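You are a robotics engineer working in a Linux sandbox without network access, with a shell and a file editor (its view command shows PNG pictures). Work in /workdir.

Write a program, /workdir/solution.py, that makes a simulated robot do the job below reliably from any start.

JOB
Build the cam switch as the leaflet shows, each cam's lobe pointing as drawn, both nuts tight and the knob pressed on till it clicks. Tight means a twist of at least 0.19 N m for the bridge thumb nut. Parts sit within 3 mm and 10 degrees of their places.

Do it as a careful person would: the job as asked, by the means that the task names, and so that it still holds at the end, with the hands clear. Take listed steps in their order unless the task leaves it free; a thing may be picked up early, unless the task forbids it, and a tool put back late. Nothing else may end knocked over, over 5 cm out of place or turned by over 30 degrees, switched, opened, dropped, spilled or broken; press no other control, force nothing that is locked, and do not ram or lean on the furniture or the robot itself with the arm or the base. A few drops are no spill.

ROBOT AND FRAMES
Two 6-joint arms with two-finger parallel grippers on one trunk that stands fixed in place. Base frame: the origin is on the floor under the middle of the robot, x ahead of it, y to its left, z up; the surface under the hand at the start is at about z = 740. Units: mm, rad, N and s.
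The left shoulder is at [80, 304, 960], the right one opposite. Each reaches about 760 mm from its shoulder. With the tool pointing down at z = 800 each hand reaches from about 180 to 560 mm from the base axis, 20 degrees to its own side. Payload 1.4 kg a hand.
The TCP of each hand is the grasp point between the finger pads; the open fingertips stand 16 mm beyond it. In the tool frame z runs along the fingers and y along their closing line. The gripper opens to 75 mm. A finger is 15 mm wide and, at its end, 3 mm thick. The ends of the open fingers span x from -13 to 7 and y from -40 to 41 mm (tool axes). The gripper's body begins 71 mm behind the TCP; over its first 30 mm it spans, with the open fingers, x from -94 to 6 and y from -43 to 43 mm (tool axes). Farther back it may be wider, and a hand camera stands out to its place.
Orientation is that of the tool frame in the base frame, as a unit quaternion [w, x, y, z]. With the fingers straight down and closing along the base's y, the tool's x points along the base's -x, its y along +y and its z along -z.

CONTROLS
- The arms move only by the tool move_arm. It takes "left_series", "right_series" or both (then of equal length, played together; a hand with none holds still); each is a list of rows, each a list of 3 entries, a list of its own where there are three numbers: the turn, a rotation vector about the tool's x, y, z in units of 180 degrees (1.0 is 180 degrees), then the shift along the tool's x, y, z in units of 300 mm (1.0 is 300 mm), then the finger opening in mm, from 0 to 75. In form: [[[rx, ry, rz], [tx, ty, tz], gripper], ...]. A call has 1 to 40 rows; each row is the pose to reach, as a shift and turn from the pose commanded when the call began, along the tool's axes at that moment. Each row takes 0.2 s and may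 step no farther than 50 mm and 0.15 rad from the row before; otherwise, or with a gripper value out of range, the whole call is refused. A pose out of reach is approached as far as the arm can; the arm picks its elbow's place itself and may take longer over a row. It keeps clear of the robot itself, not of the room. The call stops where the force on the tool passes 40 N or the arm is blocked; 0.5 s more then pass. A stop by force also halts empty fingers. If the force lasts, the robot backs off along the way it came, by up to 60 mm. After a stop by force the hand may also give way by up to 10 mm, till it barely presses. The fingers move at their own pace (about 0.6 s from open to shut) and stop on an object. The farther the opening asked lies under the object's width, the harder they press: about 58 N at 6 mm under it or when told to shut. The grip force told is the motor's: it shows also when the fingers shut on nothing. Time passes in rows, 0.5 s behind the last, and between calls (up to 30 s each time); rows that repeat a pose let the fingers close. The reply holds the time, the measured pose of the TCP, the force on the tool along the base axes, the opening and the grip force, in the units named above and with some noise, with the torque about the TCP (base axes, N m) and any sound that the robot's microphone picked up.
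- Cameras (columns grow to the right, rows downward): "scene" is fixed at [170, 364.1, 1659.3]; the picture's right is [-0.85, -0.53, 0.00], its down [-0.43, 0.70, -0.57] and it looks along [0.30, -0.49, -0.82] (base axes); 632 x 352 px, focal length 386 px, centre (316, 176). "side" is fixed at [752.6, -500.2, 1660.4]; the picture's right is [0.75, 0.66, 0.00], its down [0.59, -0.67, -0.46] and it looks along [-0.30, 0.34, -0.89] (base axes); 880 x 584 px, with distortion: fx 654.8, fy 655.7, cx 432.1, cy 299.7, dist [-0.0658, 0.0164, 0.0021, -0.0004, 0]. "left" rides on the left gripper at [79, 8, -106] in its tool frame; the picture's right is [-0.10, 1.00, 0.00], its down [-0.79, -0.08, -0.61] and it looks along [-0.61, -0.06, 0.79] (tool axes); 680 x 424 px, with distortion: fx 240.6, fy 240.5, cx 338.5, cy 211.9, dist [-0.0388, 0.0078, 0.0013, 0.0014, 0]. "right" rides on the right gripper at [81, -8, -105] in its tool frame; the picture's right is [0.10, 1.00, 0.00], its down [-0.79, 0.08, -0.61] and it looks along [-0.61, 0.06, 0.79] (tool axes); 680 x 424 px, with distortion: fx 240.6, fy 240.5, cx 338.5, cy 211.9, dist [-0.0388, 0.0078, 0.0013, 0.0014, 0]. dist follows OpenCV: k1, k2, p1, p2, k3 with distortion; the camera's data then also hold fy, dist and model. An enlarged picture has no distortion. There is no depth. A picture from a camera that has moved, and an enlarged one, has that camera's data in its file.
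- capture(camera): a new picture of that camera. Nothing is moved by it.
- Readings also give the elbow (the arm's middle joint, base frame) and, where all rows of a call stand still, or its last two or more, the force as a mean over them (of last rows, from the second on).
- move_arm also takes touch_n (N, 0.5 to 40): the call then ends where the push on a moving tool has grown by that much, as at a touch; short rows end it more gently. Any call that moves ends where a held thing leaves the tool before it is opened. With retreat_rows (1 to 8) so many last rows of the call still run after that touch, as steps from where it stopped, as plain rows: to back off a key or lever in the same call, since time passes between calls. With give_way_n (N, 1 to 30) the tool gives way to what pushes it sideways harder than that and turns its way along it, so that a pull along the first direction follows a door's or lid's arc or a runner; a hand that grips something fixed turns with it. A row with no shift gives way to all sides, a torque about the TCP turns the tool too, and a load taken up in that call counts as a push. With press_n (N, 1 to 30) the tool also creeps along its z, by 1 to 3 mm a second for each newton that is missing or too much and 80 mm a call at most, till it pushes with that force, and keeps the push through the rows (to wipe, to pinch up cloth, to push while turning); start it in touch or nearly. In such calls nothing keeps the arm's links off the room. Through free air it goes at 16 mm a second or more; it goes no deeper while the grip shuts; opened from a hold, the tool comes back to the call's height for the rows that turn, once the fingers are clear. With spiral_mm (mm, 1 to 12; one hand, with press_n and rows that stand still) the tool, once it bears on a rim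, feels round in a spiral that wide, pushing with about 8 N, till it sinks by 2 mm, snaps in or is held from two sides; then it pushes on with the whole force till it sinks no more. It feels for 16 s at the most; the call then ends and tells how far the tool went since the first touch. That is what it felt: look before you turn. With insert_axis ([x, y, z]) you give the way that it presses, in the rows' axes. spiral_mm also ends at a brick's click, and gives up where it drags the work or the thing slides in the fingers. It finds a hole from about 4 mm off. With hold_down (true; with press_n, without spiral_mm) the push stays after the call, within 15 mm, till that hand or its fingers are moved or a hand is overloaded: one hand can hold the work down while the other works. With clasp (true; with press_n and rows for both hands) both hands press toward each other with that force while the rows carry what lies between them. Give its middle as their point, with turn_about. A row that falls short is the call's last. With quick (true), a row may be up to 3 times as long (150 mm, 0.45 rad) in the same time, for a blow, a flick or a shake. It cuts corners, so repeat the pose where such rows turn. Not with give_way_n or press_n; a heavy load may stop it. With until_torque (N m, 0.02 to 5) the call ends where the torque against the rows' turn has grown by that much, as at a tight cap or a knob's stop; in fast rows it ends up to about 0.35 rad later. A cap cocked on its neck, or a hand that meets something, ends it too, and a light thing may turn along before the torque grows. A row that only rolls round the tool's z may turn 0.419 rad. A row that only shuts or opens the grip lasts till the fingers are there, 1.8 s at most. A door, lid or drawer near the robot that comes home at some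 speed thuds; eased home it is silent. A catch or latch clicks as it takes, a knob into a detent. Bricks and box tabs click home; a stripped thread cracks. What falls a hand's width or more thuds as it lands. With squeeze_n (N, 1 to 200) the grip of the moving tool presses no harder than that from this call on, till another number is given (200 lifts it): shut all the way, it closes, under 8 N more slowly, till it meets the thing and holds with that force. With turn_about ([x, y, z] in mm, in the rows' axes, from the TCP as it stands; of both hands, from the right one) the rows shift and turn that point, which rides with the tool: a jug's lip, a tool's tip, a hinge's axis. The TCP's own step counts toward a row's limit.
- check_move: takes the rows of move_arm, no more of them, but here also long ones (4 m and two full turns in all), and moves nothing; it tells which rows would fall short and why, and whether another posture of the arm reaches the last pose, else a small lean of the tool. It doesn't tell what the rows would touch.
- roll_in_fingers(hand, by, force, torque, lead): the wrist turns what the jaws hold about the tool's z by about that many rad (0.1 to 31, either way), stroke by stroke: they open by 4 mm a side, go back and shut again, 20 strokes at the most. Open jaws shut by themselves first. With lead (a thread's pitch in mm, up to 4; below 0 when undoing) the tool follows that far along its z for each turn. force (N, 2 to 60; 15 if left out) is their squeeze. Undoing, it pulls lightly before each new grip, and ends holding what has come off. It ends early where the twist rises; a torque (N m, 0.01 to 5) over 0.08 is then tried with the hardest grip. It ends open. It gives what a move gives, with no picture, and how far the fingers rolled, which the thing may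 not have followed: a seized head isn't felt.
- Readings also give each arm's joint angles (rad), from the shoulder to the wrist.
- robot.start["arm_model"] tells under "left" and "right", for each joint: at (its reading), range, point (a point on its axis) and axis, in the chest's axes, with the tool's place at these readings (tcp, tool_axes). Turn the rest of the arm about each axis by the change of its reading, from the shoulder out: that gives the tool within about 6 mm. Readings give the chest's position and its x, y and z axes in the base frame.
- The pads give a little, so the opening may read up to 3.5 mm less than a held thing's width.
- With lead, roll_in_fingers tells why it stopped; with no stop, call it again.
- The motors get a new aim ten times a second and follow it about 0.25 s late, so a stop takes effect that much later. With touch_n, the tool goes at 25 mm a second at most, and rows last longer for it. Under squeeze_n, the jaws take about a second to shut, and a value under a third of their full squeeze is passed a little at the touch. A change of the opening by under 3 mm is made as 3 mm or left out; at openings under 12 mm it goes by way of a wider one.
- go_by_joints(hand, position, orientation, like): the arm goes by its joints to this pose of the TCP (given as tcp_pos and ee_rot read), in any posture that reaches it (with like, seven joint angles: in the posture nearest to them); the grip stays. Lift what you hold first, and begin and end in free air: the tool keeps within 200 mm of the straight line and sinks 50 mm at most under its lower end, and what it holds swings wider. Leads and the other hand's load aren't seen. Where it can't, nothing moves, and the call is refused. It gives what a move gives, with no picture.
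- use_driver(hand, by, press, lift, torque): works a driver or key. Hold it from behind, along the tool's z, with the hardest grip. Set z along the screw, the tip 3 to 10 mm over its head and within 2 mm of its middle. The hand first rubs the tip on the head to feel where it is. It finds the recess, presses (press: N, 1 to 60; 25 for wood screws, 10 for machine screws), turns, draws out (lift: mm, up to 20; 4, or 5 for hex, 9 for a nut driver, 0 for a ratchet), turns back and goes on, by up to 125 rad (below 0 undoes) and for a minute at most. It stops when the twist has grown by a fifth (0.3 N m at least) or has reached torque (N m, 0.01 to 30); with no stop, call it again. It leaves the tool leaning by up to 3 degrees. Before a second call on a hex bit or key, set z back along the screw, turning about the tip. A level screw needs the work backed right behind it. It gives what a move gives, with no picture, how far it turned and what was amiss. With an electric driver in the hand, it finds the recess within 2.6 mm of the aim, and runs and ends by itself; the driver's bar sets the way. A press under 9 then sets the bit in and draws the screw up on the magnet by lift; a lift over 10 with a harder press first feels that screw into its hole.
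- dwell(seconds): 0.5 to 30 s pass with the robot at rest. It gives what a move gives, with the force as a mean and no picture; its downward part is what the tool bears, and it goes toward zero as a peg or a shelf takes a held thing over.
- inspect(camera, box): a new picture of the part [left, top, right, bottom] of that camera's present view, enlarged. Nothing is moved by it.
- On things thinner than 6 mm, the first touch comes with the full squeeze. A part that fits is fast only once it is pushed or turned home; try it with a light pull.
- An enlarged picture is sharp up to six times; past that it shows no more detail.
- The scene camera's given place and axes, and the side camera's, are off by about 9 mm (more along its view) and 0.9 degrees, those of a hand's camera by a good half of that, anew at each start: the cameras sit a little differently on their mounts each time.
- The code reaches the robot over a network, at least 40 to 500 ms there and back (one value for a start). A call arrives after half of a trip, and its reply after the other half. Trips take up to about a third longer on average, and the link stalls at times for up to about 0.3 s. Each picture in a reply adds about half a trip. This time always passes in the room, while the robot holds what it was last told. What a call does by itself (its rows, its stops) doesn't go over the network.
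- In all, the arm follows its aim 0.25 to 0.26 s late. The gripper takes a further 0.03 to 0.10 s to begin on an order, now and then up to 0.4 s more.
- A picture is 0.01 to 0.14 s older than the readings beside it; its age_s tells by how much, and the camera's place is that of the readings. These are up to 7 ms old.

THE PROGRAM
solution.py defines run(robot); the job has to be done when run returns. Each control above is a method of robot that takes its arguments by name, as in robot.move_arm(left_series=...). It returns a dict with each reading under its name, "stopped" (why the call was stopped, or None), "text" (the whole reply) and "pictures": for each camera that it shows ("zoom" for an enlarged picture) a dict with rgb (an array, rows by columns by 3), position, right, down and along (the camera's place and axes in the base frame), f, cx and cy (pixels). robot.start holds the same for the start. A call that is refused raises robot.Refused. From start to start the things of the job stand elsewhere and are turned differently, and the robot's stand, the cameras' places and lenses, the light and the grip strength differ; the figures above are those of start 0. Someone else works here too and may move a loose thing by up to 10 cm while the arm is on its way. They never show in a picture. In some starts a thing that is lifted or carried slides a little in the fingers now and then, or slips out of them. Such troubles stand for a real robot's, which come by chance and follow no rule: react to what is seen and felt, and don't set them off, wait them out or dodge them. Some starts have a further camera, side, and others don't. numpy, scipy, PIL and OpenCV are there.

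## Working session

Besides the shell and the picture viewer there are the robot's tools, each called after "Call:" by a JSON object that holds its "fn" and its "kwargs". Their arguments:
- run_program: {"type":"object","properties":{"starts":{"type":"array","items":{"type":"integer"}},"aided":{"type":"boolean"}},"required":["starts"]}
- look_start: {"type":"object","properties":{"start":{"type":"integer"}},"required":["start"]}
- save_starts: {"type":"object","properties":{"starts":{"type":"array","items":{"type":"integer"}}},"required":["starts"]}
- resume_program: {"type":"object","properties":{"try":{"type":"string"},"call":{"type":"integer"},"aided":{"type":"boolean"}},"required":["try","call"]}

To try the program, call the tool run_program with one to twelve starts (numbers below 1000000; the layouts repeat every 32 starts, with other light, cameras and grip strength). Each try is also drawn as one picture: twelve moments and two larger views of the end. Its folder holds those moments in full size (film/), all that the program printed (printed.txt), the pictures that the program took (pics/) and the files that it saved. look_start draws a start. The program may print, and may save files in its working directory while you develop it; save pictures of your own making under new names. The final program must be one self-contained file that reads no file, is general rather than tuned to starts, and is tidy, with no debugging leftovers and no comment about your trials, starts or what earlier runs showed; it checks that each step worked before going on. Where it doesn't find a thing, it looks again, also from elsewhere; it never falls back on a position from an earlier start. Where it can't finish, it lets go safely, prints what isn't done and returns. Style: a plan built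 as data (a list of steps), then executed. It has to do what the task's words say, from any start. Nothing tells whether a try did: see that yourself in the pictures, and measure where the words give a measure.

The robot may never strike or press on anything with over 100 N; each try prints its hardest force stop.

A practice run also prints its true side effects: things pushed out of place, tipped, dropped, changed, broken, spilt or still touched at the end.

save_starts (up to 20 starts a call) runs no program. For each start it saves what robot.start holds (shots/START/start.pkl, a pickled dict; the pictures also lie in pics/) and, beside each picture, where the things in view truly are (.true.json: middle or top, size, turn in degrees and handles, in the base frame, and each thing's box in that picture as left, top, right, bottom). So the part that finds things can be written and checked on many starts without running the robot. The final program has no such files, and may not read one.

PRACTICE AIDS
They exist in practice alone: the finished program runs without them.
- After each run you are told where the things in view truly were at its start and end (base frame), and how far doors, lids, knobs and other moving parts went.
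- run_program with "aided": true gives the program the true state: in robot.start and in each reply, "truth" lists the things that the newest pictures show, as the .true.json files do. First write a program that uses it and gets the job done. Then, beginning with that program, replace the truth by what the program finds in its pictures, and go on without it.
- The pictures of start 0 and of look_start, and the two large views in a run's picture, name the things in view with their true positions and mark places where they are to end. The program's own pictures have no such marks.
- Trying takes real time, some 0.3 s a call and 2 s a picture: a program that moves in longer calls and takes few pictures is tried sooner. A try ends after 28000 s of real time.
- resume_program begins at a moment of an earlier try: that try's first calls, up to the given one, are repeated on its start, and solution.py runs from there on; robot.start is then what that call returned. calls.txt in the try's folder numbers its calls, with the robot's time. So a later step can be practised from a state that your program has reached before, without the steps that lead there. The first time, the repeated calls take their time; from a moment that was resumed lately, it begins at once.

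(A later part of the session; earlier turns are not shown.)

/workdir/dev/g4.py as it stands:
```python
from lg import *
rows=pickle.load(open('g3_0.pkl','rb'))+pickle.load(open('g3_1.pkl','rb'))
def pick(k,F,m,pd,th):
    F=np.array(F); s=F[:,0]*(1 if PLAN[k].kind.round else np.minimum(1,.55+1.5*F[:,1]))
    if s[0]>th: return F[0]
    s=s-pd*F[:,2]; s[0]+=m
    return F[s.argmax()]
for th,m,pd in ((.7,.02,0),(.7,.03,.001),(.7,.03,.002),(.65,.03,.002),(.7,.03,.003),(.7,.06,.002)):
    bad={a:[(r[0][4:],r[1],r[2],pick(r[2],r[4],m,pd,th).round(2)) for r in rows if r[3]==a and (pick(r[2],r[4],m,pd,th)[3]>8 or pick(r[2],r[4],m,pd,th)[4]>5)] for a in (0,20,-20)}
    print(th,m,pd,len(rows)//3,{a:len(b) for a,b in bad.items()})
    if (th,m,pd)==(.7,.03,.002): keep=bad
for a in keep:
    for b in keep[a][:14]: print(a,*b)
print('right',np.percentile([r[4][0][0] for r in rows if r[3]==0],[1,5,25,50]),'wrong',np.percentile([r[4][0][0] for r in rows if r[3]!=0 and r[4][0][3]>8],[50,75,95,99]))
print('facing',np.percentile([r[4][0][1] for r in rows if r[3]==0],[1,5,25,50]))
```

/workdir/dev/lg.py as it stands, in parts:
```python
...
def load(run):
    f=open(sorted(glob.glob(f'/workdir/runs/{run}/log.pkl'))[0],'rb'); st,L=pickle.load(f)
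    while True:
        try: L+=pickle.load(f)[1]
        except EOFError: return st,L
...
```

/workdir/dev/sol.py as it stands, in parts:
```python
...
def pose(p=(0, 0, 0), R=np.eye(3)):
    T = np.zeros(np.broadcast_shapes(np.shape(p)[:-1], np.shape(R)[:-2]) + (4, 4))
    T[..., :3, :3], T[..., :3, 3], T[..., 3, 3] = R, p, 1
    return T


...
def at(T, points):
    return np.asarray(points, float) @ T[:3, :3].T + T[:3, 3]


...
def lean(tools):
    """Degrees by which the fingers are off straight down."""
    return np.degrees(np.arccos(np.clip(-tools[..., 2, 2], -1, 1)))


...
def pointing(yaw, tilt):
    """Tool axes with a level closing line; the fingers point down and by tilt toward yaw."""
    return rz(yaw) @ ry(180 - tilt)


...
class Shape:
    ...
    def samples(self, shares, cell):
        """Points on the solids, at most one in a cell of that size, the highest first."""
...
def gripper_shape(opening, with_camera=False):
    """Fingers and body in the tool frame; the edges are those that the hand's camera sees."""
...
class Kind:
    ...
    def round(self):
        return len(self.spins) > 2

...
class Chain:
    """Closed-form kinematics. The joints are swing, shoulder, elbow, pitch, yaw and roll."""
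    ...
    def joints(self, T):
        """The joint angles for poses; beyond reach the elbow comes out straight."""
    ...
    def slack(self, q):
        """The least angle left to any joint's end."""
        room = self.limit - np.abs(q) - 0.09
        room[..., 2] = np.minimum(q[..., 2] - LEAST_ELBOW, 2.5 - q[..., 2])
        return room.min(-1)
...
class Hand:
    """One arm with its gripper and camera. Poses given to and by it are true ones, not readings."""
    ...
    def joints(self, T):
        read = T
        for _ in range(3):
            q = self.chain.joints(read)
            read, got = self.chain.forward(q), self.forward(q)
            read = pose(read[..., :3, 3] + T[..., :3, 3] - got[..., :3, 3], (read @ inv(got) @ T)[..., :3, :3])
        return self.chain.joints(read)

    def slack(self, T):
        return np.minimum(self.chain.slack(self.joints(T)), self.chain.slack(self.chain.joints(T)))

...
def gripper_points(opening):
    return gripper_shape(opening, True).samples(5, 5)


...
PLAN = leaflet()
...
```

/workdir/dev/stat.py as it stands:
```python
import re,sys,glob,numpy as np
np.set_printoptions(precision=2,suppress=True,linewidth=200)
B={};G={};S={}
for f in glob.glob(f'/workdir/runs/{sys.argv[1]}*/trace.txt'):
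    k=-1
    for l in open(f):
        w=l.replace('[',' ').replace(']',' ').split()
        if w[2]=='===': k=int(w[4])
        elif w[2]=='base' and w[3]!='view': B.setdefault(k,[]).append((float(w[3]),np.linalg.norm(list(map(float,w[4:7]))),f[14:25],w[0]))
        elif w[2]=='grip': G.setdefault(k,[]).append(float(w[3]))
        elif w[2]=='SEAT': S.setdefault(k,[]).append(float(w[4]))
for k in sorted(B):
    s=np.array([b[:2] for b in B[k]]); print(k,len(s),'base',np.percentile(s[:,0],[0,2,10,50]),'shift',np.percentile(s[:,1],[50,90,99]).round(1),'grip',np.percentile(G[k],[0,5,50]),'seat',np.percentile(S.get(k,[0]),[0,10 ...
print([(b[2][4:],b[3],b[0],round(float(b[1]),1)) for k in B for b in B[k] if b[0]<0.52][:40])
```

```bash
cd /workdir/dev; cat > h1.py <<'E'
from lg import *
D=pickle.load(open('../runs/030_start0/probe.pkl','rb'))
import collections,re
print(collections.Counter(re.sub(r'[\d.]+','#',t)[:150] for _,_,t in D).most_common(12))
st,L=load('030_start0')
H={s:Hand.__new__(Hand) for s in('left','right')}
for s in H: H[s].chain=Chain(st,s)
rows=[]
for s,T,t in D:
    ok='every row' in t; body='body' in t and 'row 2:' in t
    if not(ok or body): continue
    P=at(T,gripper_points(50)); ch=H[s].chain
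    wrist=T[:3,3]-T[:3,:3]@ch.tool
    rows.append((body,T,P,wrist,s,t))
print(len(rows),sum(r[0] for r in rows),H['left'].chain.tool)
for X in (170,180,190,200,210,220,230):
  for Z in (800,820,840,860,880,900):
    pred=np.array([((P[:,0]<X)&(P[:,2]<Z)).any() for _,_,P,*_ in rows]); y=np.array([r[0] for r in rows])
    print((X,Z),(pred&y).sum(),(~pred&y).sum(),(pred&~y).sum(),end=' | ')
  print()
for r in rows:
    if r[0]:
        P=r[2]; print(r[4],r[1][:3,3],'lean',round(lean(r[1])),'wrist',r[3],'minx',P[P[:,0].argmin()],r[5][-40:])
E
python3 h1.py | cut -c1-220 | head -60
```

```text
[('every row is in reach', 662), ("right hand would fall short: row # (row #: the arm would meet the robot's body; short by # mm and # rad; no clear posture reaches the last pose from h", 65), ("left hand would fall shor
793 131 [ 44.     0.   166.31]
(170, 800) 56 75 0 | (170, 820) 78 53 3 | (170, 840) 106 25 11 | (170, 860) 125 6 26 | (170, 880) 128 3 59 | (170, 900) 128 3 112 | 
(180, 800) 67 64 7 | (180, 820) 94 37 16 | (180, 840) 120 11 31 | (180, 860) 131 0 61 | (180, 880) 131 0 115 | (180, 900) 131 0 178 | 
(190, 800) 79 52 21 | (190, 820) 106 25 39 | (190, 840) 125 6 76 | (190, 860) 131 0 133 | (190, 880) 131 0 194 | (190, 900) 131 0 249 | 
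(200, 800) 85 46 45 | (200, 820) 110 21 84 | (200, 840) 128 3 133 | (200, 860) 131 0 197 | (200, 880) 131 0 250 | (200, 900) 131 0 314 | 
(210, 800) 88 43 74 | (210, 820) 113 18 126 | (210, 840) 129 2 189 | (210, 860) 131 0 255 | (210, 880) 131 0 315 | (210, 900) 131 0 380 | 
(220, 800) 92 39 97 | (220, 820) 117 14 170 | (220, 840) 129 2 243 | (220, 860) 131 0 317 | (220, 880) 131 0 388 | (220, 900) 131 0 448 | 
(230, 800) 99 32 139 | (230, 820) 120 11 217 | (230, 840) 131 0 313 | (230, 860) 131 0 388 | (230, 880) 131 0 472 | (230, 900) 131 0 522 | 
left [240.04 184.65 746.4 ] lean 39 wrist [254.47  93.93 891.85] minx [127.13 103.58 807.74] , 0.384, 0.262] rad about the base axes)
left [226.97 -76.86 753.79] lean 9 wrist [ 195.09 -125.99  915.55] minx [ 145.51 -169.26  910.03] , 0.524, 0.035] rad about the base axes)
left [223.41 -74.74 849.54] lean 45 wrist [ 91.1  -15.59 942.22] minx [ 44.4 -61.8 935.4] , 0.401, 0.052] rad about the base axes)
left [270.64 -68.81 758.02] lean 31 wrist [222.83 -80.75 922.84] minx [122.74 -56.91 829.18] , 0.524, 0.035] rad about the base axes)
left [262.19 265.06 858.67] lean 50 wrist [212.28 117.83 932.35] minx [157.66 100.74 899.39] , 0.157, 0.192] rad about the base axes)
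left [242.67 177.57 845.93] lean 33 wrist [165.37  75.73 961.04] minx [102.19  74.35 941.83] , 0.175, 0.035] rad about the base axes)
left [242.21 -45.62 789.7 ] lean 1 wrist [198.45 -58.3  955.59] minx [137.3  -15.72 860.43] 07, 0.262, 0.0] rad about the base axes)
left [ 223.71 -147.17  792.04] lean 29 wrist [ 147.95 -157.61  946.14] minx [ 106.55 -208.77  940.58] posture reaches the last pose from here)
left [225.45  93.49 810.39] lean 6 wrist [188.5   51.8  973.16] minx [125.78  36.13 871.03] , 0.454, 0.035] rad about the base axes)
left [231.17  41.92 798.65] lean 31 wrist [191.66  10.56 963.12] minx [ 85.85  24.01 873.77] , 0.157, -0.07] rad about the base axes)
left [205.61  77.57 844.7 ] lean 0 wrist [ 180.84   42.22 1011.23] minx [106.77  32.63 916.21] 97, 0.436, 0.0] rad about the base axes)
left [231.59 162.74 770.35] lean 17 wrist [181.49  87.68 916.82] minx [118.78  70.22 905.63] posture reaches the last pose from here)
left [231.38 300.37 821.49] lean 42 wrist [250.3  159.42 918.29] minx [170.72 185.79 831.23] , 0.192, 0.157] rad about the base axes)
left [214.68 421.96 818.27] lean 28 wrist [158.1  518.66 948.82] minx [112.21 557.61 921.63]  0.262, -0.244] rad about the base axes)
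left [203.83 150.54 844.95] lean 22 wrist [276.95 219.77 984.43] minx [174.48 153.91 837.37]  0.489, -0.052] rad about the base axes)
left [297.05 132.04 777.05] lean 40 wrist [255.48  43.48 918.56] minx [150.76  93.5  841.81] , 0.227, 0.052] rad about the base axes)
left [217.39 -64.31 822.53] lean 34 wrist [214.57  -8.01 985.06] minx [146.23 -89.94 928.27] , 0.209, -0.14] rad about the base axes)
left [244.72 -40.98 819.97] lean 29 wrist [154.52 -18.11 964.67] minx [ 91.78 -28.01 946.57] 49, 0.384, 0.0] rad about the base axes)
left [238.79 -47.52 843.05] lean 44 wrist [168.89  17.99 985.94] minx [115.7  -19.62 996.85] , 0.209, -0.14] rad about the base axes)
left [ 280.83 -144.48  797.59] lean 31 wrist [ 160.94 -163.97  919.42] minx [ 105.75 -140.23  892.  ] , 0.489, -0.07] rad about the base axes)
left [ 211.12 -145.89  836.44] lean 22 wrist [168.88 -96.41 995.7 ] minx [ 103.78 -100.36  893.94]  0.227, -0.087] rad about the base axes)
left [235.03  17.67 761.34] lean 24 wrist [217.13  -7.13 930.63] minx [103.5  -22.32 851.78] , 0.489, 0.052] rad about the base axes)
left [222.16  57.16 808.4 ] lean 8 wrist [185.71  12.38 970.46] minx [128.25 -19.88 965.98] , 0.489, 0.035] rad about the base axes)
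left [ 206.23 -104.28  831.88] lean 8 wrist [ 152.2  -124.54  993.95] minx [  86.35 -126.34  989.13]  0.524, -0.035] rad about the base axes)
left [249.28 404.35 791.45] lean 45 wrist [180.71 529.69 887.27] minx [131.96 485.56 893.56] -0.017, -0.122] rad about the base axes)
left [239.69  -3.43 787.65] lean 29 wrist [145.84 -76.18 912.12] minx [ 83.94 -74.28 889.17] posture reaches the last pose from here)
left [284.21 -43.37 811.42] lean 38 wrist [149.74 -35.32 918.42] minx [100.16 -13.29 880.76]  0.489, -0.175] rad about the base axes)
left [ 243.66 -128.49  841.22] lean 48 wrist [132.49 -84.47 964.91] minx [  77.94 -118.97  950.91] , 0.454, -0.14] rad about the base axes)
left [233.67  84.4  829.72] lean 45 wrist [161.58  26.77 974.9 ] minx [ 76.07  74.39 876.02]  0.192, -0.052] rad about the base axes)
left [266.88  10.44 749.14] lean 18 wrist [192.09 -44.89 893.85] minx [128.22 -30.05 885.96] , 0.454, 0.052] rad about the base axes)
left [215.87  58.08 777.49] lean 7 wrist [194.6   44.49 947.66] minx [117.47  76.76 860.38] , 0.489, 0.017] rad about the base axes)
left [208.12 -52.42 794.31] lean 26 wrist [215.85 -15.37 962.13] minx [121.54 -39.15 890.38]  0.297, -0.227] rad about the base axes)
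left [207.33 -25.79 788.66] lean 5 wrist [177.28 -34.59 957.81] minx [102.52 -15.22 864.84]  0.506, -0.035] rad about the base axes)
left [ 259.82 -132.04  746.5 ] lean 49 wrist [179.15 -68.51 884.53] minx [  99.85 -122.98  784.02] posture reaches the last pose from here)
left [ 221.95 -109.49  789.61] lean 47 wrist [134.21 -64.51 930.58] minx [ 91.55 -41.84 885.55] posture reaches the last pose from here)
left [274.96 -69.84 773.7 ] lean 21 wrist [249.86 -63.48 943.77] minx [ 158.78 -137.24  868.78] 4, 0.0, -0.087] rad about the base axes)
left [ 220.15 -135.74  773.96] lean 37 wrist [198.2  -31.42 908.98] minx [  86.79 -101.67  864.14]  0.227, -0.105] rad about the base axes)
left [ 203.49 -135.68  755.29] lean 30 wrist [ 162.47 -111.68  920.63] minx [ 85.71 -44.88 825.73] posture reaches the last pose from here)
left [209.11 -56.23 832.74] lean 6 wrist [ 191.31  -78.03 1002.45] minx [ 116.39 -103.    910.96]  0.454, -0.052] rad about the base axes)
left [207.91  56.66 851.65] lean 19 wrist [ 154.03    8.89 1007.89] minx [111.41 -40.18 996.19] , 0.524, 0.017] rad about the base axes)
left [273.12  32.7  769.57] lean 35 wrist [208.76  15.02 928.13] minx [121.99  59.53 828.89]  0.244, -0.262] rad about the base axes)
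left [ 221.03 -125.52  836.35] lean 4 wrist [ 169.16 -139.8   999.76] minx [ 105.8  -121.19  998.49] , 0.105, 0.017] rad about the base axes)
left [251.93  26.01 761.2 ] lean 3 wrist [216.59 -10.33 925.6 ] minx [143.67   9.19 831.2 ] , 0.419, 0.017] rad about the base axes)
left [202.04  58.63 779.14] lean 10 wrist [151.18  29.52 940.88] minx [100.42  70.84 949.76] posture reaches the last pose from here)
left [291.92 -85.81 809.78] lean 45 wrist [242.88   2.94 948.76] minx [143.29 -61.59 876.12] , 0.227, -0.14] rad about the base axes)
left [230.66 302.5  758.93] lean 42 wrist [224.06 443.98 856.58] minx [148.7  402.63 771.61]  0.087, -0.052] rad about the base axes)
left [ 211.82 -104.48  808.26] lean 25 wrist [180.76 -81.29 975.87] minx [ 133.76 -125.47  990.06]  0.489, -0.192] rad about the base axes)
left [270.99 -87.89 753.31] lean 44 wrist [209.46  -9.12 893.32] minx [147.39 -31.08 898.5 ]  0.192, -0.122] rad about the base axes)
left [ 251.41 -127.65  768.51] lean 42 wrist [ 114.66 -160.91  867.44] minx [  62.99 -153.32  827.01] posture reaches the last pose from here)
left [296.83  -2.   793.47] lean 47 wrist [205.2  -24.45 937.33] minx [135.02 -20.22 817.26]  0.419, -0.192] rad about the base axes)
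left [212.06 -26.89 758.08] lean 23 wrist [183.04 -25.2  927.64] minx [ 81.4  -74.2  846.23]  0.436, -0.052] rad about the base axes)
```

```bash
cd /workdir/dev; cat > h2.py <<'E'
from lg import *
st,L=load('029_start40')
S=[e[2]['state'] for e in L if e[1]=='note' and 'state' in e[2]][-1]
h=Hand.__new__(Hand); vars(h).update(S['hands'][0]); h.chain=Chain(st,'left')
print(np.degrees(h.chain.limit))
for x,tilt in ((290,22),(240,-5),(240,0),(220,0),(260,-5),(220,3)):
  for z in (1070,1030,1000,970):
    R=pointing(0,tilt); T=np.array([pose([x,y,z]-R@h.mount[:3,3],R) for y in (0,60,120,200,300,400,500,600)])
    print(x,tilt,z,h.slack(T),np.degrees(h.joints(T[2])).round())
D=pickle.load(open('../runs/030_start0/probe.pkl','rb'))
C=gripper_shape(50,True).samples(3,30); print(len(C))
rows=[('body' in t and 'row 2:' in t,at(T,C)) for s,T,t in D if 'every row' in t or ('body' in t and 'row 2:' in t)]
y=np.array([r[0] for r in rows])
for X in (175,180,185,190):
  for Z in (850,860,865,870):
    pred=np.array([((P[:,0]<X)&(P[:,2]<Z)).any() for _,P in rows]); print((X,Z),(pred&y).sum(),(~pred&y).sum(),(pred&~y).sum(),end=' | ')
  print()
E
python3 h2.py
```

```text
[148.  88.   2.  88.  88. 118.]
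290 22 1070 [-0.02  0.16  0.26  0.33  0.37  0.35  0.27  0.08] [-32.  19.  77.  68. -12. -27.]
290 22 1030 [0.19 0.33 0.42 0.49 0.53 0.51 0.43 0.27] [-32.  18.  87.  59. -12. -27.]
290 22 1000 [0.32 0.45 0.54 0.61 0.56 0.61 0.55 0.39] [-32.  18.  93.  52. -12. -27.]
290 22 970 [0.44 0.56 0.65 0.56 0.47 0.52 0.66 0.5 ] [-32.  20.  99.  45. -12. -27.]
240 -5 1070 [-0.18 -0.05  0.02  0.06  0.07  0.06  0.02 -0.11] [-33.  22.  83.  82.   2. -30.]
240 -5 1030 [-0.    0.11  0.17  0.21  0.22  0.22  0.18  0.06] [-33.  23.  90.  73.   2. -30.]
240 -5 1000 [0.11 0.22 0.28 0.32 0.34 0.33 0.29 0.17] [-33.  25.  95.  67.   2. -30.]
240 -5 970 [0.22 0.32 0.39 0.44 0.46 0.45 0.4  0.27] [-33.  27.  99.  61.   2. -30.]
240 0 1070 [-0.14 -0.01  0.06  0.1   0.12  0.11  0.07 -0.06] [-33.  20.  83.  79.  -1. -31.]
240 0 1030 [0.04 0.15 0.22 0.26 0.28 0.27 0.22 0.1 ] [-33.  21.  92.  70.  -1. -31.]
240 0 1000 [0.16 0.26 0.33 0.38 0.39 0.38 0.34 0.22] [-33.  22.  97.  64.  -1. -31.]
240 0 970 [0.27 0.37 0.44 0.49 0.43 0.48 0.45 0.32] [-33.  24. 101.  58.  -1. -31.]
220 0 1070 [-0.08  0.03  0.08  0.12  0.13  0.12  0.09 -0.02] [-35.  16.  88.  78.  -1. -32.]
220 0 1030 [0.08 0.18 0.24 0.27 0.29 0.28 0.25 0.14] [-35.  17.  96.  69.  -1. -32.]
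220 0 1000 [0.2  0.29 0.35 0.39 0.41 0.4  0.36 0.25] [-35.  19. 101.  63.  -1. -32.]
220 0 970 [0.31 0.4  0.46 0.44 0.34 0.4  0.47 0.36] [-35.  21. 106.  56.  -1. -32.]
260 -5 1070 [-0.26 -0.09 -0.02  0.03  0.05  0.04 -0.01 -0.16] [-31.  27.  77.  84.   2. -28.]
260 -5 1030 [-0.06  0.07  0.14  0.19  0.21  0.2   0.15  0.01] [-31.  27.  85.  75.   2. -28.]
260 -5 1000 [0.06 0.18 0.25 0.3  0.32 0.31 0.26 0.12] [-31.  28.  90.  69.   2. -28.]
260 -5 970 [0.17 0.28 0.35 0.41 0.43 0.42 0.36 0.23] [-31.  30.  94.  63.   2. -28.]
220 3 1070 [-0.06  0.05  0.11  0.14  0.16  0.15  0.12  0.  ] [-35.  15.  89.  77.  -2. -33.]
220 3 1030 [0.11 0.21 0.27 0.3  0.32 0.31 0.27 0.16] [-35.  16.  97.  68.  -2. -33.]
220 3 1000 [0.22 0.32 0.38 0.42 0.41 0.43 0.39 0.28] [-35.  17. 102.  61.  -2. -33.]
220 3 970 [0.33 0.43 0.49 0.42 0.33 0.38 0.5  0.38] [-35.  19. 107.  55.  -2. -33.]
83
(175, 850) 115 16 17 | (175, 860) 119 12 28 | (175, 865) 121 10 35 | (175, 870) 123 8 43 | 
(180, 850) 127 4 32 | (180, 860) 129 2 47 | (180, 865) 130 1 55 | (180, 870) 130 1 66 | 
(185, 850) 129 2 58 | (185, 860) 130 1 85 | (185, 865) 130 1 97 | (185, 870) 131 0 110 | 
(190, 850) 130 1 86 | (190, 860) 130 1 113 | (190, 865) 130 1 128 | (190, 870) 131 0 142 | 
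```

```bash
cd /workdir/dev; python3 g4.py | tail -22; python3 stat.py 029 | cut -c1-200 | head -17; cat > h3.py <<'E'
from lg import *
rows=pickle.load(open('g3_0.pkl','rb'))+pickle.load(open('g3_1.pkl','rb'))
for r in rows:
    if r[3]==0:
        s,f=r[4][0][:2]; k=PLAN[r[2]].kind; c=s*(1 if k.round else min(1,.55+1.5*f))
        if c<0.58: print(r[:3],k.name,round(s,2),round(f,2),round(c,2))
E
python3 h3.py
```

```text
0 start40 572 4 [ 0.66  1.   10.45 10.45  3.45]
0 start9 418 10 [ 0.27  0.38 31.06 31.06  6.87]
0 start33 57 0 [ 0.69  0.65 12.33 12.33  1.96]
0 start37 250 4 [ 0.62  0.38 13.06 13.06  2.05]
20 start40 572 4 [ 0.65  0.99 22.92  9.73  4.64]
20 start9 418 10 [ 0.31  0.51 17.66 33.98  5.67]
20 start33 57 0 [ 0.69  0.65 23.15 12.33  1.96]
20 start36 208 2 [ 0.34  0.33 27.73  8.17  5.47]
20 start37 250 4 [ 0.61  0.38 23.85 12.79  2.03]
20 start37 659 12 [ 0.37  0.37 15.5  31.96 14.24]
20 start40 237 2 [ 0.31  0.35 33.39 17.32  7.36]
-20 start37 192 3 [ 0.68  1.    6.94 13.08  1.52]
-20 start37 467 7 [ 0.58  0.48 22.93 12.4   3.03]
-20 start40 572 4 [ 0.66  1.   21.55 10.46  3.47]
-20 start9 418 10 [ 0.29  0.46 24.33 37.33  5.78]
-20 start33 57 0 [ 0.69  0.65 23.77 12.33  1.95]
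-20 start36 208 2 [ 0.34  0.33 12.83  8.17  5.47]
-20 start37 250 4 [ 0.62  0.38 23.93 13.53  2.02]
-20 start37 659 12 [ 0.26  0.4  11.67  8.45  6.79]
-20 start40 237 2 [ 0.28  0.37 13.3  11.72  3.61]
right [0.15 0.2  0.5  0.64] wrong [0.22 0.27 0.36 0.44]
facing [0.14 0.28 0.41 0.55]
0 135 base [0.39 0.57 0.64 0.72] shift [0.8 2.  6.7] grip [0.46 0.64 0.72] seat [0.79 0.81 0.83]
1 67 base [0.34 0.53 0.73 0.77] shift [ 0.8  2.1 17.1] grip [0.52 0.59 0.69] seat [0.72 0.74 0.76]
2 62 base [0.34 0.35 0.45 0.77] shift [ 1.1 18.2 24.9] grip [0.51 0.59 0.71] seat [0.74 0.74 0.75]
3 63 base [0.34 0.57 0.72 0.76] shift [ 0.8  2.3 11.7] grip [0.61 0.68 0.73] seat [0.8  0.8  0.82]
4 49 base [0.69 0.71 0.73 0.77] shift [0.7 1.7 4.8] grip [0.51 0.62 0.7 ] seat [0.69 0.7  0.78]
5 25 base [0.7  0.71 0.74 0.78] shift [0.9 2.3 6.3] grip [0.59 0.66 0.71] seat [0.69 0.69 0.75]
6 27 base [0.73 0.73 0.74 0.76] shift [0.7 1.4 1.6] grip [0.7  0.7  0.74] seat [0.8 0.8 0.8]
7 36 base [0.72 0.73 0.74 0.77] shift [0.7 1.1 1.4] grip [0.45 0.6  0.69] seat [0.7  0.7  0.71]
8 13 base [0.68 0.69 0.72 0.75] shift [0.8 1.4 2. ] grip [0.62 0.63 0.71] seat [0.72 0.72 0.74]
9 19 base [0.64 0.66 0.71 0.73] shift [0.7 2.4 4.7] grip [0.65 0.69 0.75] seat [0.8  0.81 0.84]
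10 28 base [0.7  0.71 0.71 0.75] shift [1.  2.1 4.2] grip [0.6  0.63 0.67] seat [0.7  0.71 0.76]
11 10 base [0.71 0.71 0.72 0.74] shift [0.7 1.5 2.2] grip [0.66 0.67 0.7 ] seat [0.71 0.72 0.74]
12 115 base [0.38 0.61 0.63 0.65] shift [0.5 1.4 2.6] grip [0.56 0.73 0.76] seat [0.83 0.83 0.84]
13 32 base [0.64 0.64 0.64 0.68] shift [1.  4.7 5.8] grip [0.75 0.75 0.79] seat [0.3  0.42 0.75]
14 34 base [0.6  0.61 0.61 0.7 ] shift [0.6 5.6 6.7] grip [0.76 0.77 0.8 ] seat [0.71 0.73 0.79]
15 14 base [0.62 0.62 0.62 0.66] shift [0.9 2.3 5.1] grip [0.69 0.7  0.76] seat [0.79 0.79 0.82]
[('start41', '104', 0.46, 9.3), ('start41', '112', 0.5, 7.7), ('start41', '120', 0.39, 4.4), ('start33', '270', 0.45, 16.0), ('start33', '278', 0.34, 19.1), ('start40', '208', 0.41, 20.4), ('start40',
('018_start0', 203, 4) switch 0.57 0.75 0.57
('018_start0', 413, 10) switch 0.57 0.31 0.57
('018_start0', 455, 11) white cam 0.37 0.83 0.37
('018_start15', 355, 7) switch 0.5 0.97 0.5
('018_start2', 109, 1) switch 0.58 0.62 0.58
('018_start2', 299, 7) switch 0.4 0.87 0.4
('018_start9', 53, 0) barrier 0.22 0.53 0.22
('018_start9', 211, 4) switch 0.36 0.71 0.36
('018_start9', 317, 7) switch 0.44 0.57 0.44
('018_start9', 433, 10) switch 0.56 0.54 0.56
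('029_start34', 55, 0) barrier 0.33 0.92 0.33
('029_start35', 243, 4) switch 0.57 0.53 0.57
('029_start35', 327, 5) yellow cam 0.45 0.78 0.45
('029_start36', 261, 3) barrier 0.49 0.4 0.49
('029_start36', 368, 4) switch 0.51 0.39 0.51
('029_start36', 672, 7) switch 0.47 0.43 0.47
('029_start37', 192, 3) barrier 0.35 0.94 0.35
('029_start37', 270, 4) switch 0.57 0.37 0.57
('029_start37', 421, 6) barrier 0.18 0.44 0.18
('029_start37', 467, 7) switch 0.14 0.52 0.14
('029_start37', 556, 9) barrier 0.2 0.56 0.2
('029_start37', 627, 11) white cam 0.52 0.35 0.52
('029_start38', 230, 3) barrier 0.22 0.37 0.22
('029_start40', 53, 0) barrier 0.5 0.32 0.5
('029_start40', 180, 2) red cam 0.57 0.29 0.56
('029_start40', 469, 3) barrier 0.17 0.57 0.17
('029_start40', 572, 4) switch 0.21 0.99 0.21
('029_start40', 736, 7) switch 0.58 0.73 0.58
('029_start41', 67, 0) barrier 0.13 0.57 0.13
('029_start41', 169, 2) red cam 0.48 0.59 0.48
('029_start41', 365, 7) switch 0.37 0.58 0.37
('029_start41', 420, 9) barrier 0.2 0.6 0.2
('029_start41', 486, 10) switch 0.39 0.07 0.25
('018_start0', 190, 4) switch 0.54 0.56 0.54
('018_start0', 309, 7) switch 0.33 0.28 0.32
('018_start0', 426, 10) switch 0.56 0.75 0.56
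('018_start2', 209, 4) switch 0.33 0.98 0.33
('018_start9', 110, 1) switch 0.44 0.54 0.44
('018_start9', 418, 10) switch 0.16 0.03 0.09
('029_start32', 53, 0) barrier 0.57 0.82 0.57
('029_start33', 57, 0) barrier 0.17 0.68 0.17
('029_start34', 191, 0) barrier 0.24 0.9 0.24
('029_start35', 96, 1) switch 0.58 0.82 0.58
('029_start35', 341, 5) yellow cam 0.58 0.45 0.58
('029_start35', 413, 7) switch 0.66 0.18 0.54
('029_start36', 208, 2) red cam 0.5 0.21 0.43
('029_start37', 123, 2) red cam 0.57 0.28 0.55
('029_start37', 250, 4) switch 0.22 0.41 0.22
('029_start37', 659, 12) bridge 0.48 0.21 0.42
('029_start38', 115, 1) switch 0.44 0.41 0.44
('029_start38', 197, 2) red cam 0.48 0.64 0.48
('029_start39', 293, 3) barrier 0.18 0.71 0.18
('029_start39', 395, 4) switch 0.4 0.68 0.4
('029_start40', 237, 2) red cam 0.58 0.22 0.51
('029_start40', 518, 3) barrier 0.58 0.93 0.58
('029_start40', 697, 6) barrier 0.33 0.97 0.33
('029_start40', 750, 7) switch 0.29 0.89 0.29
('029_start41', 55, 0) barrier 0.44 0.58 0.44
('029_start41', 203, 3) barrier 0.38 0.61 0.38
('029_start41', 257, 4) switch 0.26 0.56 0.26
('029_start41', 392, 8) blue cam 0.51 0.58 0.51
('029_start41', 499, 10) switch 0.44 0.55 0.44
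('029_start41', 952, 15) knob 0.36 0.56 0.36
```

```bash
cd /workdir; for r in 029_start37 029_start41; do echo $r; awk '/=== step 13/{f=1} f' runs/$r/trace.txt | grep -v "lineup\|stroke\|spot\|again\|gap\| grip" | sed 's/  */ /g; s/\[ /[/g' | cut -c1-110 | head -64; done
```

```text
029_start37
[1151 1372] === step 13 thumb nut
[1155 1382] fetch thumb nut left [0.75 inf] [601.95 268.21 745.41] 0.64 23.36 41.0
[1162 1394] sunk 9.26 [0.56 0.19 1.75]
[1163 1396] sunk 1.75 [0.56 0.09 1.55]
[1164 1399] sunk 1.55 [-0.49 -0.6 -1.34]
[1165 1400] closed 23.0 58.0
[1167 1402] route 13 left 0.72 6.0 2.75
[1170 1406] base 0.69 [2.69 1.04 -0.62] [-0.13 -0.04 -0.05]
[1173 1408] base 0.7 [0.19 0.9 -0.44] [-0.16 0.06 0.12]
[1176 1410] base 0.64 [0.26 -1.05 0.57] [0.08 0.04 -0.12]
[1179 1413] base 0.7 [-0.96 0.55 -0.4 ] [-0.11 -0.05 0.16]
[1179 1413] entered [-0.19 0.38 -6.15] [0.03 -0.01 -0.19]
[1183 1417] base 0.64 [0.03 -0.44 -0.41] [-0.11 0.04 -0.09]
[1183 1417] SEAT 13 0.79 [-0.21 0.24 6.11] [-0.01 -0.16 0. ]
[1186 1422] base 0.71 [-2.66 -0.77 0.46] [0.38 0.18 0.36]
[1209 1490] base 0.7 [0.19 -0.59 -0.15] [-0.5 -0.29 -0.58]
[1209 1490] SEAT 13 0.42 [0.18 -0.14 5.37] [-0.47 1.75 0.01]
[1210 1492] TROUBLE the nut does not run down its stud
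[1212 1492] base 0.69 [-0.03 1.24 -0.37] [0.6 0.34 0.81]
[1212 1492] SEAT 13 0.47 [0.44 0.38 5.63] [1.52 1.74 -0.01]
[1215 1498] base 0.7 [4.64 1.02 -0.92] [-0.55 -0.22 -0.52]
[1215 1498] SEAT 13 0.76 [-0.01 -0.08 5.07] [-0.01 -0.15 0. ]
[1218 1503] base 0.68 [-3.31 -0.4 0.3 ] [-0.12 0.08 0.1 ]
[1241 1572] base 0.71 [-1.26 -0.95 1.16] [0.03 -0.22 -0.35]
[1241 1572] SEAT 13 0.72 [-0.33 -0.4 3.86] [0.44 0.17 0. ]
[1263 1638] base 0.68 [-0.27 -0.56 -0.06] [-0.02 -0.01 -0.03]
[1263 1638] SEAT 13 0.3 [0.35 0.03 12.29] [0.8 -0.1 0. ]
[1264 1641] TROUBLE the nut does not run down its stud
[1266 1641] base 0.7 [-0.19 0.96 1.09] [0.8 0.31 0.71]
[1266 1641] SEAT 13 0.38 [-0.01 0.09 12.18] [-0.24 0.05 0. ]
[1269 1646] base 0.69 [5.33 1.05 -2.36] [-0.64 -0.14 -0.31]
[1269 1646] SEAT 13 0.76 [-0.03 0.19 2.2 ] [-0.06 0.1 0. ]
[1272 1652] base 0.7 [-4.53 -1.65 1.6 ] [0.02 -0.07 -0.22]
[1295 1721] base 0.72 [-0.56 -0.23 0.06] [0.04 -0.02 0.03]
[1295 1721] SEAT 13 0.8 [-0.41 -0.31 1.12] [0.3 0.11 0. ]
[1318 1793] tighten [0.23 0.35]
[1322 1796] base 0.73 [0.45 0.02 -0.23] [-0.16 -0.02 -0.14]
[1322 1796] SEAT 13 0.77 [-0.2 -0.26 0.75] [0.43 0.12 -0. ]
[1323 1799] === step 14 thumb nut
[1326 1803] fetch thumb nut left [0.99 inf] [656.64 311.97 736.89] 0.53 29.63 41.0
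[1333 1815] sunk 6.02 [-0.51 0.35 1.75]
[1334 1817] sunk 1.75 [-0.51 0.13 1.65]
[1335 1819] sunk 1.65 [-1.76 0.42 -1.95]
[1336 1820] closed 22.9 58.1
[1338 1823] route 14 left 0.7 6.0 2.4
[1341 1828] base 0.71 [5.44 -2.26 0.02] [0.55 -0.24 0.1 ]
[1344 1831] base 0.67 [-0.03 -0.15 -0.64] [-0.23 0.07 0.02]
[1349 1834] base 0.67 [0.43 0.96 -0.01] [0.06 -0. 0.05]
[1352 1837] base 0.69 [-0.42 -0.1 -0.09] [0.16 -0.03 -0.07]
[1352 1837] entered [0.64 0.75 -6.49] [-0.32 0.1 0.02]
[1356 1841] base 0.71 [-0.18 -0.5 0.56] [0. 0.11 -0.04]
[1356 1841] SEAT 14 0.75 [-0.04 0.16 6.24] [-0.34 0.16 -0. ]
[1359 1848] base 0.75 [-5.85 1.37 0.42] [-0.22 0.02 0.02]
[1382 1925] base 0.77 [-0.29 0.12 -0.06] [0.04 0.61 0.1 ]
[1382 1925] SEAT 14 0.77 [-0.51 -0.03 4.72] [-0.27 -0.67 -0. ]
[1404 2000] base 0.78 [-0.1 -0.82 0.03] [0.04 -0.04 -0.08]
[1404 2000] SEAT 14 0.78 [-0.6 0.09 2.95] [0.04 -0.68 0. ]
[1426 2075] base 0.78 [0.02 -0. -0.06] [-0.01 -0.04 -0.03]
[1426 2075] SEAT 14 0.78 [-0.78 0.15 1.03] [0.04 -0.65 -0.01]
[1445 2141] tighten [0.24 0.37]
[1449 2144] base 0.78 [-0.48 -0.09 -0.01] [-0.01 -0.02 -0.08]
[1449 2144] SEAT 14 0.77 [-0.81 0.08 0.25] [-0.18 -0.67 -0. ]
[1450 2147] === step 15 knob
[1454 2155] fetch knob right [inf 1.27] [495.92 -275.85 739.3 ] 0.47 41.53 40.4
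029_start41
[654 1029] === step 13 thumb nut
[657 1037] fetch thumb nut left [0.3 1.52] [476.72 172.21 745.68] 0.58 17.43 41.0
[664 1050] sunk 7.16 [-0.87 0.43 -0.76]
[665 1051] closed 23.8 55.9
[667 1053] route 13 left 0.3 6.0 2.3
[670 1057] base 0.68 [-1.39 -0.35 -0.51] [-0.06 0.21 -0.16]
[673 1060] base 0.64 [-0.42 0.45 0.15] [0.05 -0.07 -0.03]
[676 1062] base 0.64 [-0.11 0.01 -0.18] [-0.02 0.01 0.04]
[679 1066] base 0.65 [0.39 0.87 0.31] [-0.29 0.18 0.14]
[679 1066] entered [0.34 -0.02 -6.54] [0.16 -0.14 -0.1 ]
[683 1070] base 0.67 [0.8 0.38 -0.25] [-0.06 0.01 -0.01]
[683 1070] SEAT 13 0.73 [-0.21 -0.54 6.37] [-0.06 -0.18 -0. ]
[683 1070] TROUBLE a place is out of the left arm's reach
[685 1070] base 0.68 [-0.18 -0.13 0.01] [0.1 0. 0.03]
[685 1070] SEAT 13 0.76 [-0.1 -0.21 6.13] [0.02 -0.14 0. ]
[685 1070] TROUBLE a place is out of the left arm's reach
[687 1070] base 0.68 [0.03 0.01 0. ] [-0.03 0.01 -0. ]
[687 1070] SEAT 13 0.74 [-0.14 -0.32 6.2 ] [-0.1 -0.17 0. ]
[687 1070] TROUBLE a place is out of the left arm's reach
[689 1070] base 0.68 [-0.06 0.03 0.02] [0.03 -0.01 -0. ]
[689 1070] SEAT 13 0.72 [-0.11 -0.33 6.23] [-0.21 -0.27 0.01]
[689 1070] TROUBLE a place is out of the left arm's reach
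[691 1070] base 0.68 [0.1 -0.02 -0.05] [-0.08 0.01 -0.02]
[691 1070] SEAT 13 0.72 [-0.16 -0.32 6.16] [0.14 -0.03 0. ]
[691 1070] TROUBLE a place is out of the left arm's reach
[693 1070] base 0.68 [0.1 -0. 0. ] [-0.02 0. 0. ]
[693 1070] SEAT 13 0.73 [-0.18 -0.48 6.27] [-0.05 -0.19 0. ]
[696 1081] base 0.65 [-5.42 -1.28 0.23] [0.26 -0.16 -0.13]
[719 1159] base 0.66 [-0.13 -0.09 -0.06] [0.01 0.01 0.1 ]
[719 1159] SEAT 13 0.8 [-0.09 0.34 4.36] [-0.16 -0. -0. ]
[741 1236] base 0.67 [0.52 0.91 -0.15] [-0.14 0.01 0.24]
[741 1236] SEAT 13 0.8 [-0.08 0.17 2.68] [-0.11 -0.15 -0. ]
[763 1312] base 0.66 [-0.5 -0.74 0.38] [-0. -0.03 0.07]
[763 1312] SEAT 13 0.76 [-0.06 0.11 0.93] [-0.15 -0.15 -0. ]
[783 1381] tighten [0.08 0.29 0.35]
[787 1385] base 0.66 [0.14 0.74 -0.21] [-0.01 0.01 0.16]
[787 1385] SEAT 13 0.77 [-0.07 0.06 0.36] [-0.16 -0.08 -0. ]
[788 1388] === step 14 thumb nut
[791 1392] fetch thumb nut left [0.95 inf] [571.61 348.27 739.62] 0.82 29.19 41.0
[796 1405] sunk 3.04 [-0.23 0.02 0.41]
[797 1406] closed 23.5 56.2
[799 1408] route 14 left 0.87 6.0 2.4
[802 1414] base 0.65 [5.11 0.96 0.42] [0.45 -0.29 0.4 ]
[805 1416] base 0.6 [0.32 0.57 0.51] [-0.05 0.08 -0.14]
[808 1418] base 0.61 [-0.54 -0.24 0. ] [-0.02 -0.07 -0.08]
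[811 1422] base 0.63 [0.02 0.08 -0.7 ] [0.01 0.03 -0.01]
[811 1422] entered [-2.06 -1.75 -0.39] [0.37 0.12 0.2 ]
[814 1425] base 0.61 [0.46 0.23 0.66] [0.01 -0.04 -0.03]
[817 1428] base 0.61 [0.21 -0.07 -0.61] [-0.08 -0.08 0.02]
[821 1431] base 0.61 [-0.78 -0.69 -0.11] [0.06 0.05 -0.04]
[824 1434] base 0.63 [-0.14 0.63 0.04] [0.06 0.11 -0.03]
[824 1434] entered [0.65 0.72 -6.44] [-0.03 -0.06 0.33]
[828 1438] base 0.64 [0.44 -0.59 0.03] [-0.19 -0.12 0.09]
[828 1438] SEAT 14 0.76 [-0.14 -0.12 6.57] [-0.11 0.27 0. ]
[829 1444] TROUBLE a place is out of the right arm's reach
[831 1444] base 0.7 [-0.99 2.42 -5.14] [0.03 -0.8 0.6 ]
[831 1444] SEAT 14 0.81 [-0.17 0.22 6.43] [-0.15 -0.12 0.01]
[831 1444] TROUBLE a place is out of the right arm's reach
[833 1444] base 0.7 [-0.04 -0.02 0. ] [0.01 -0. -0.01]
[833 1444] SEAT 14 0.81 [-0.17 0.23 6.44] [-0.16 -0.17 0. ]
[833 1444] TROUBLE a place is out of the right arm's reach
[835 1444] base 0.7 [-0. 0. 0.] [-0. -0. 0.]
[835 1444] SEAT 14 0.83 [-0.14 0.19 6.46] [-0.15 -0.15 -0. ]
[835 1444] TROUBLE a place is out of the right arm's reach
```

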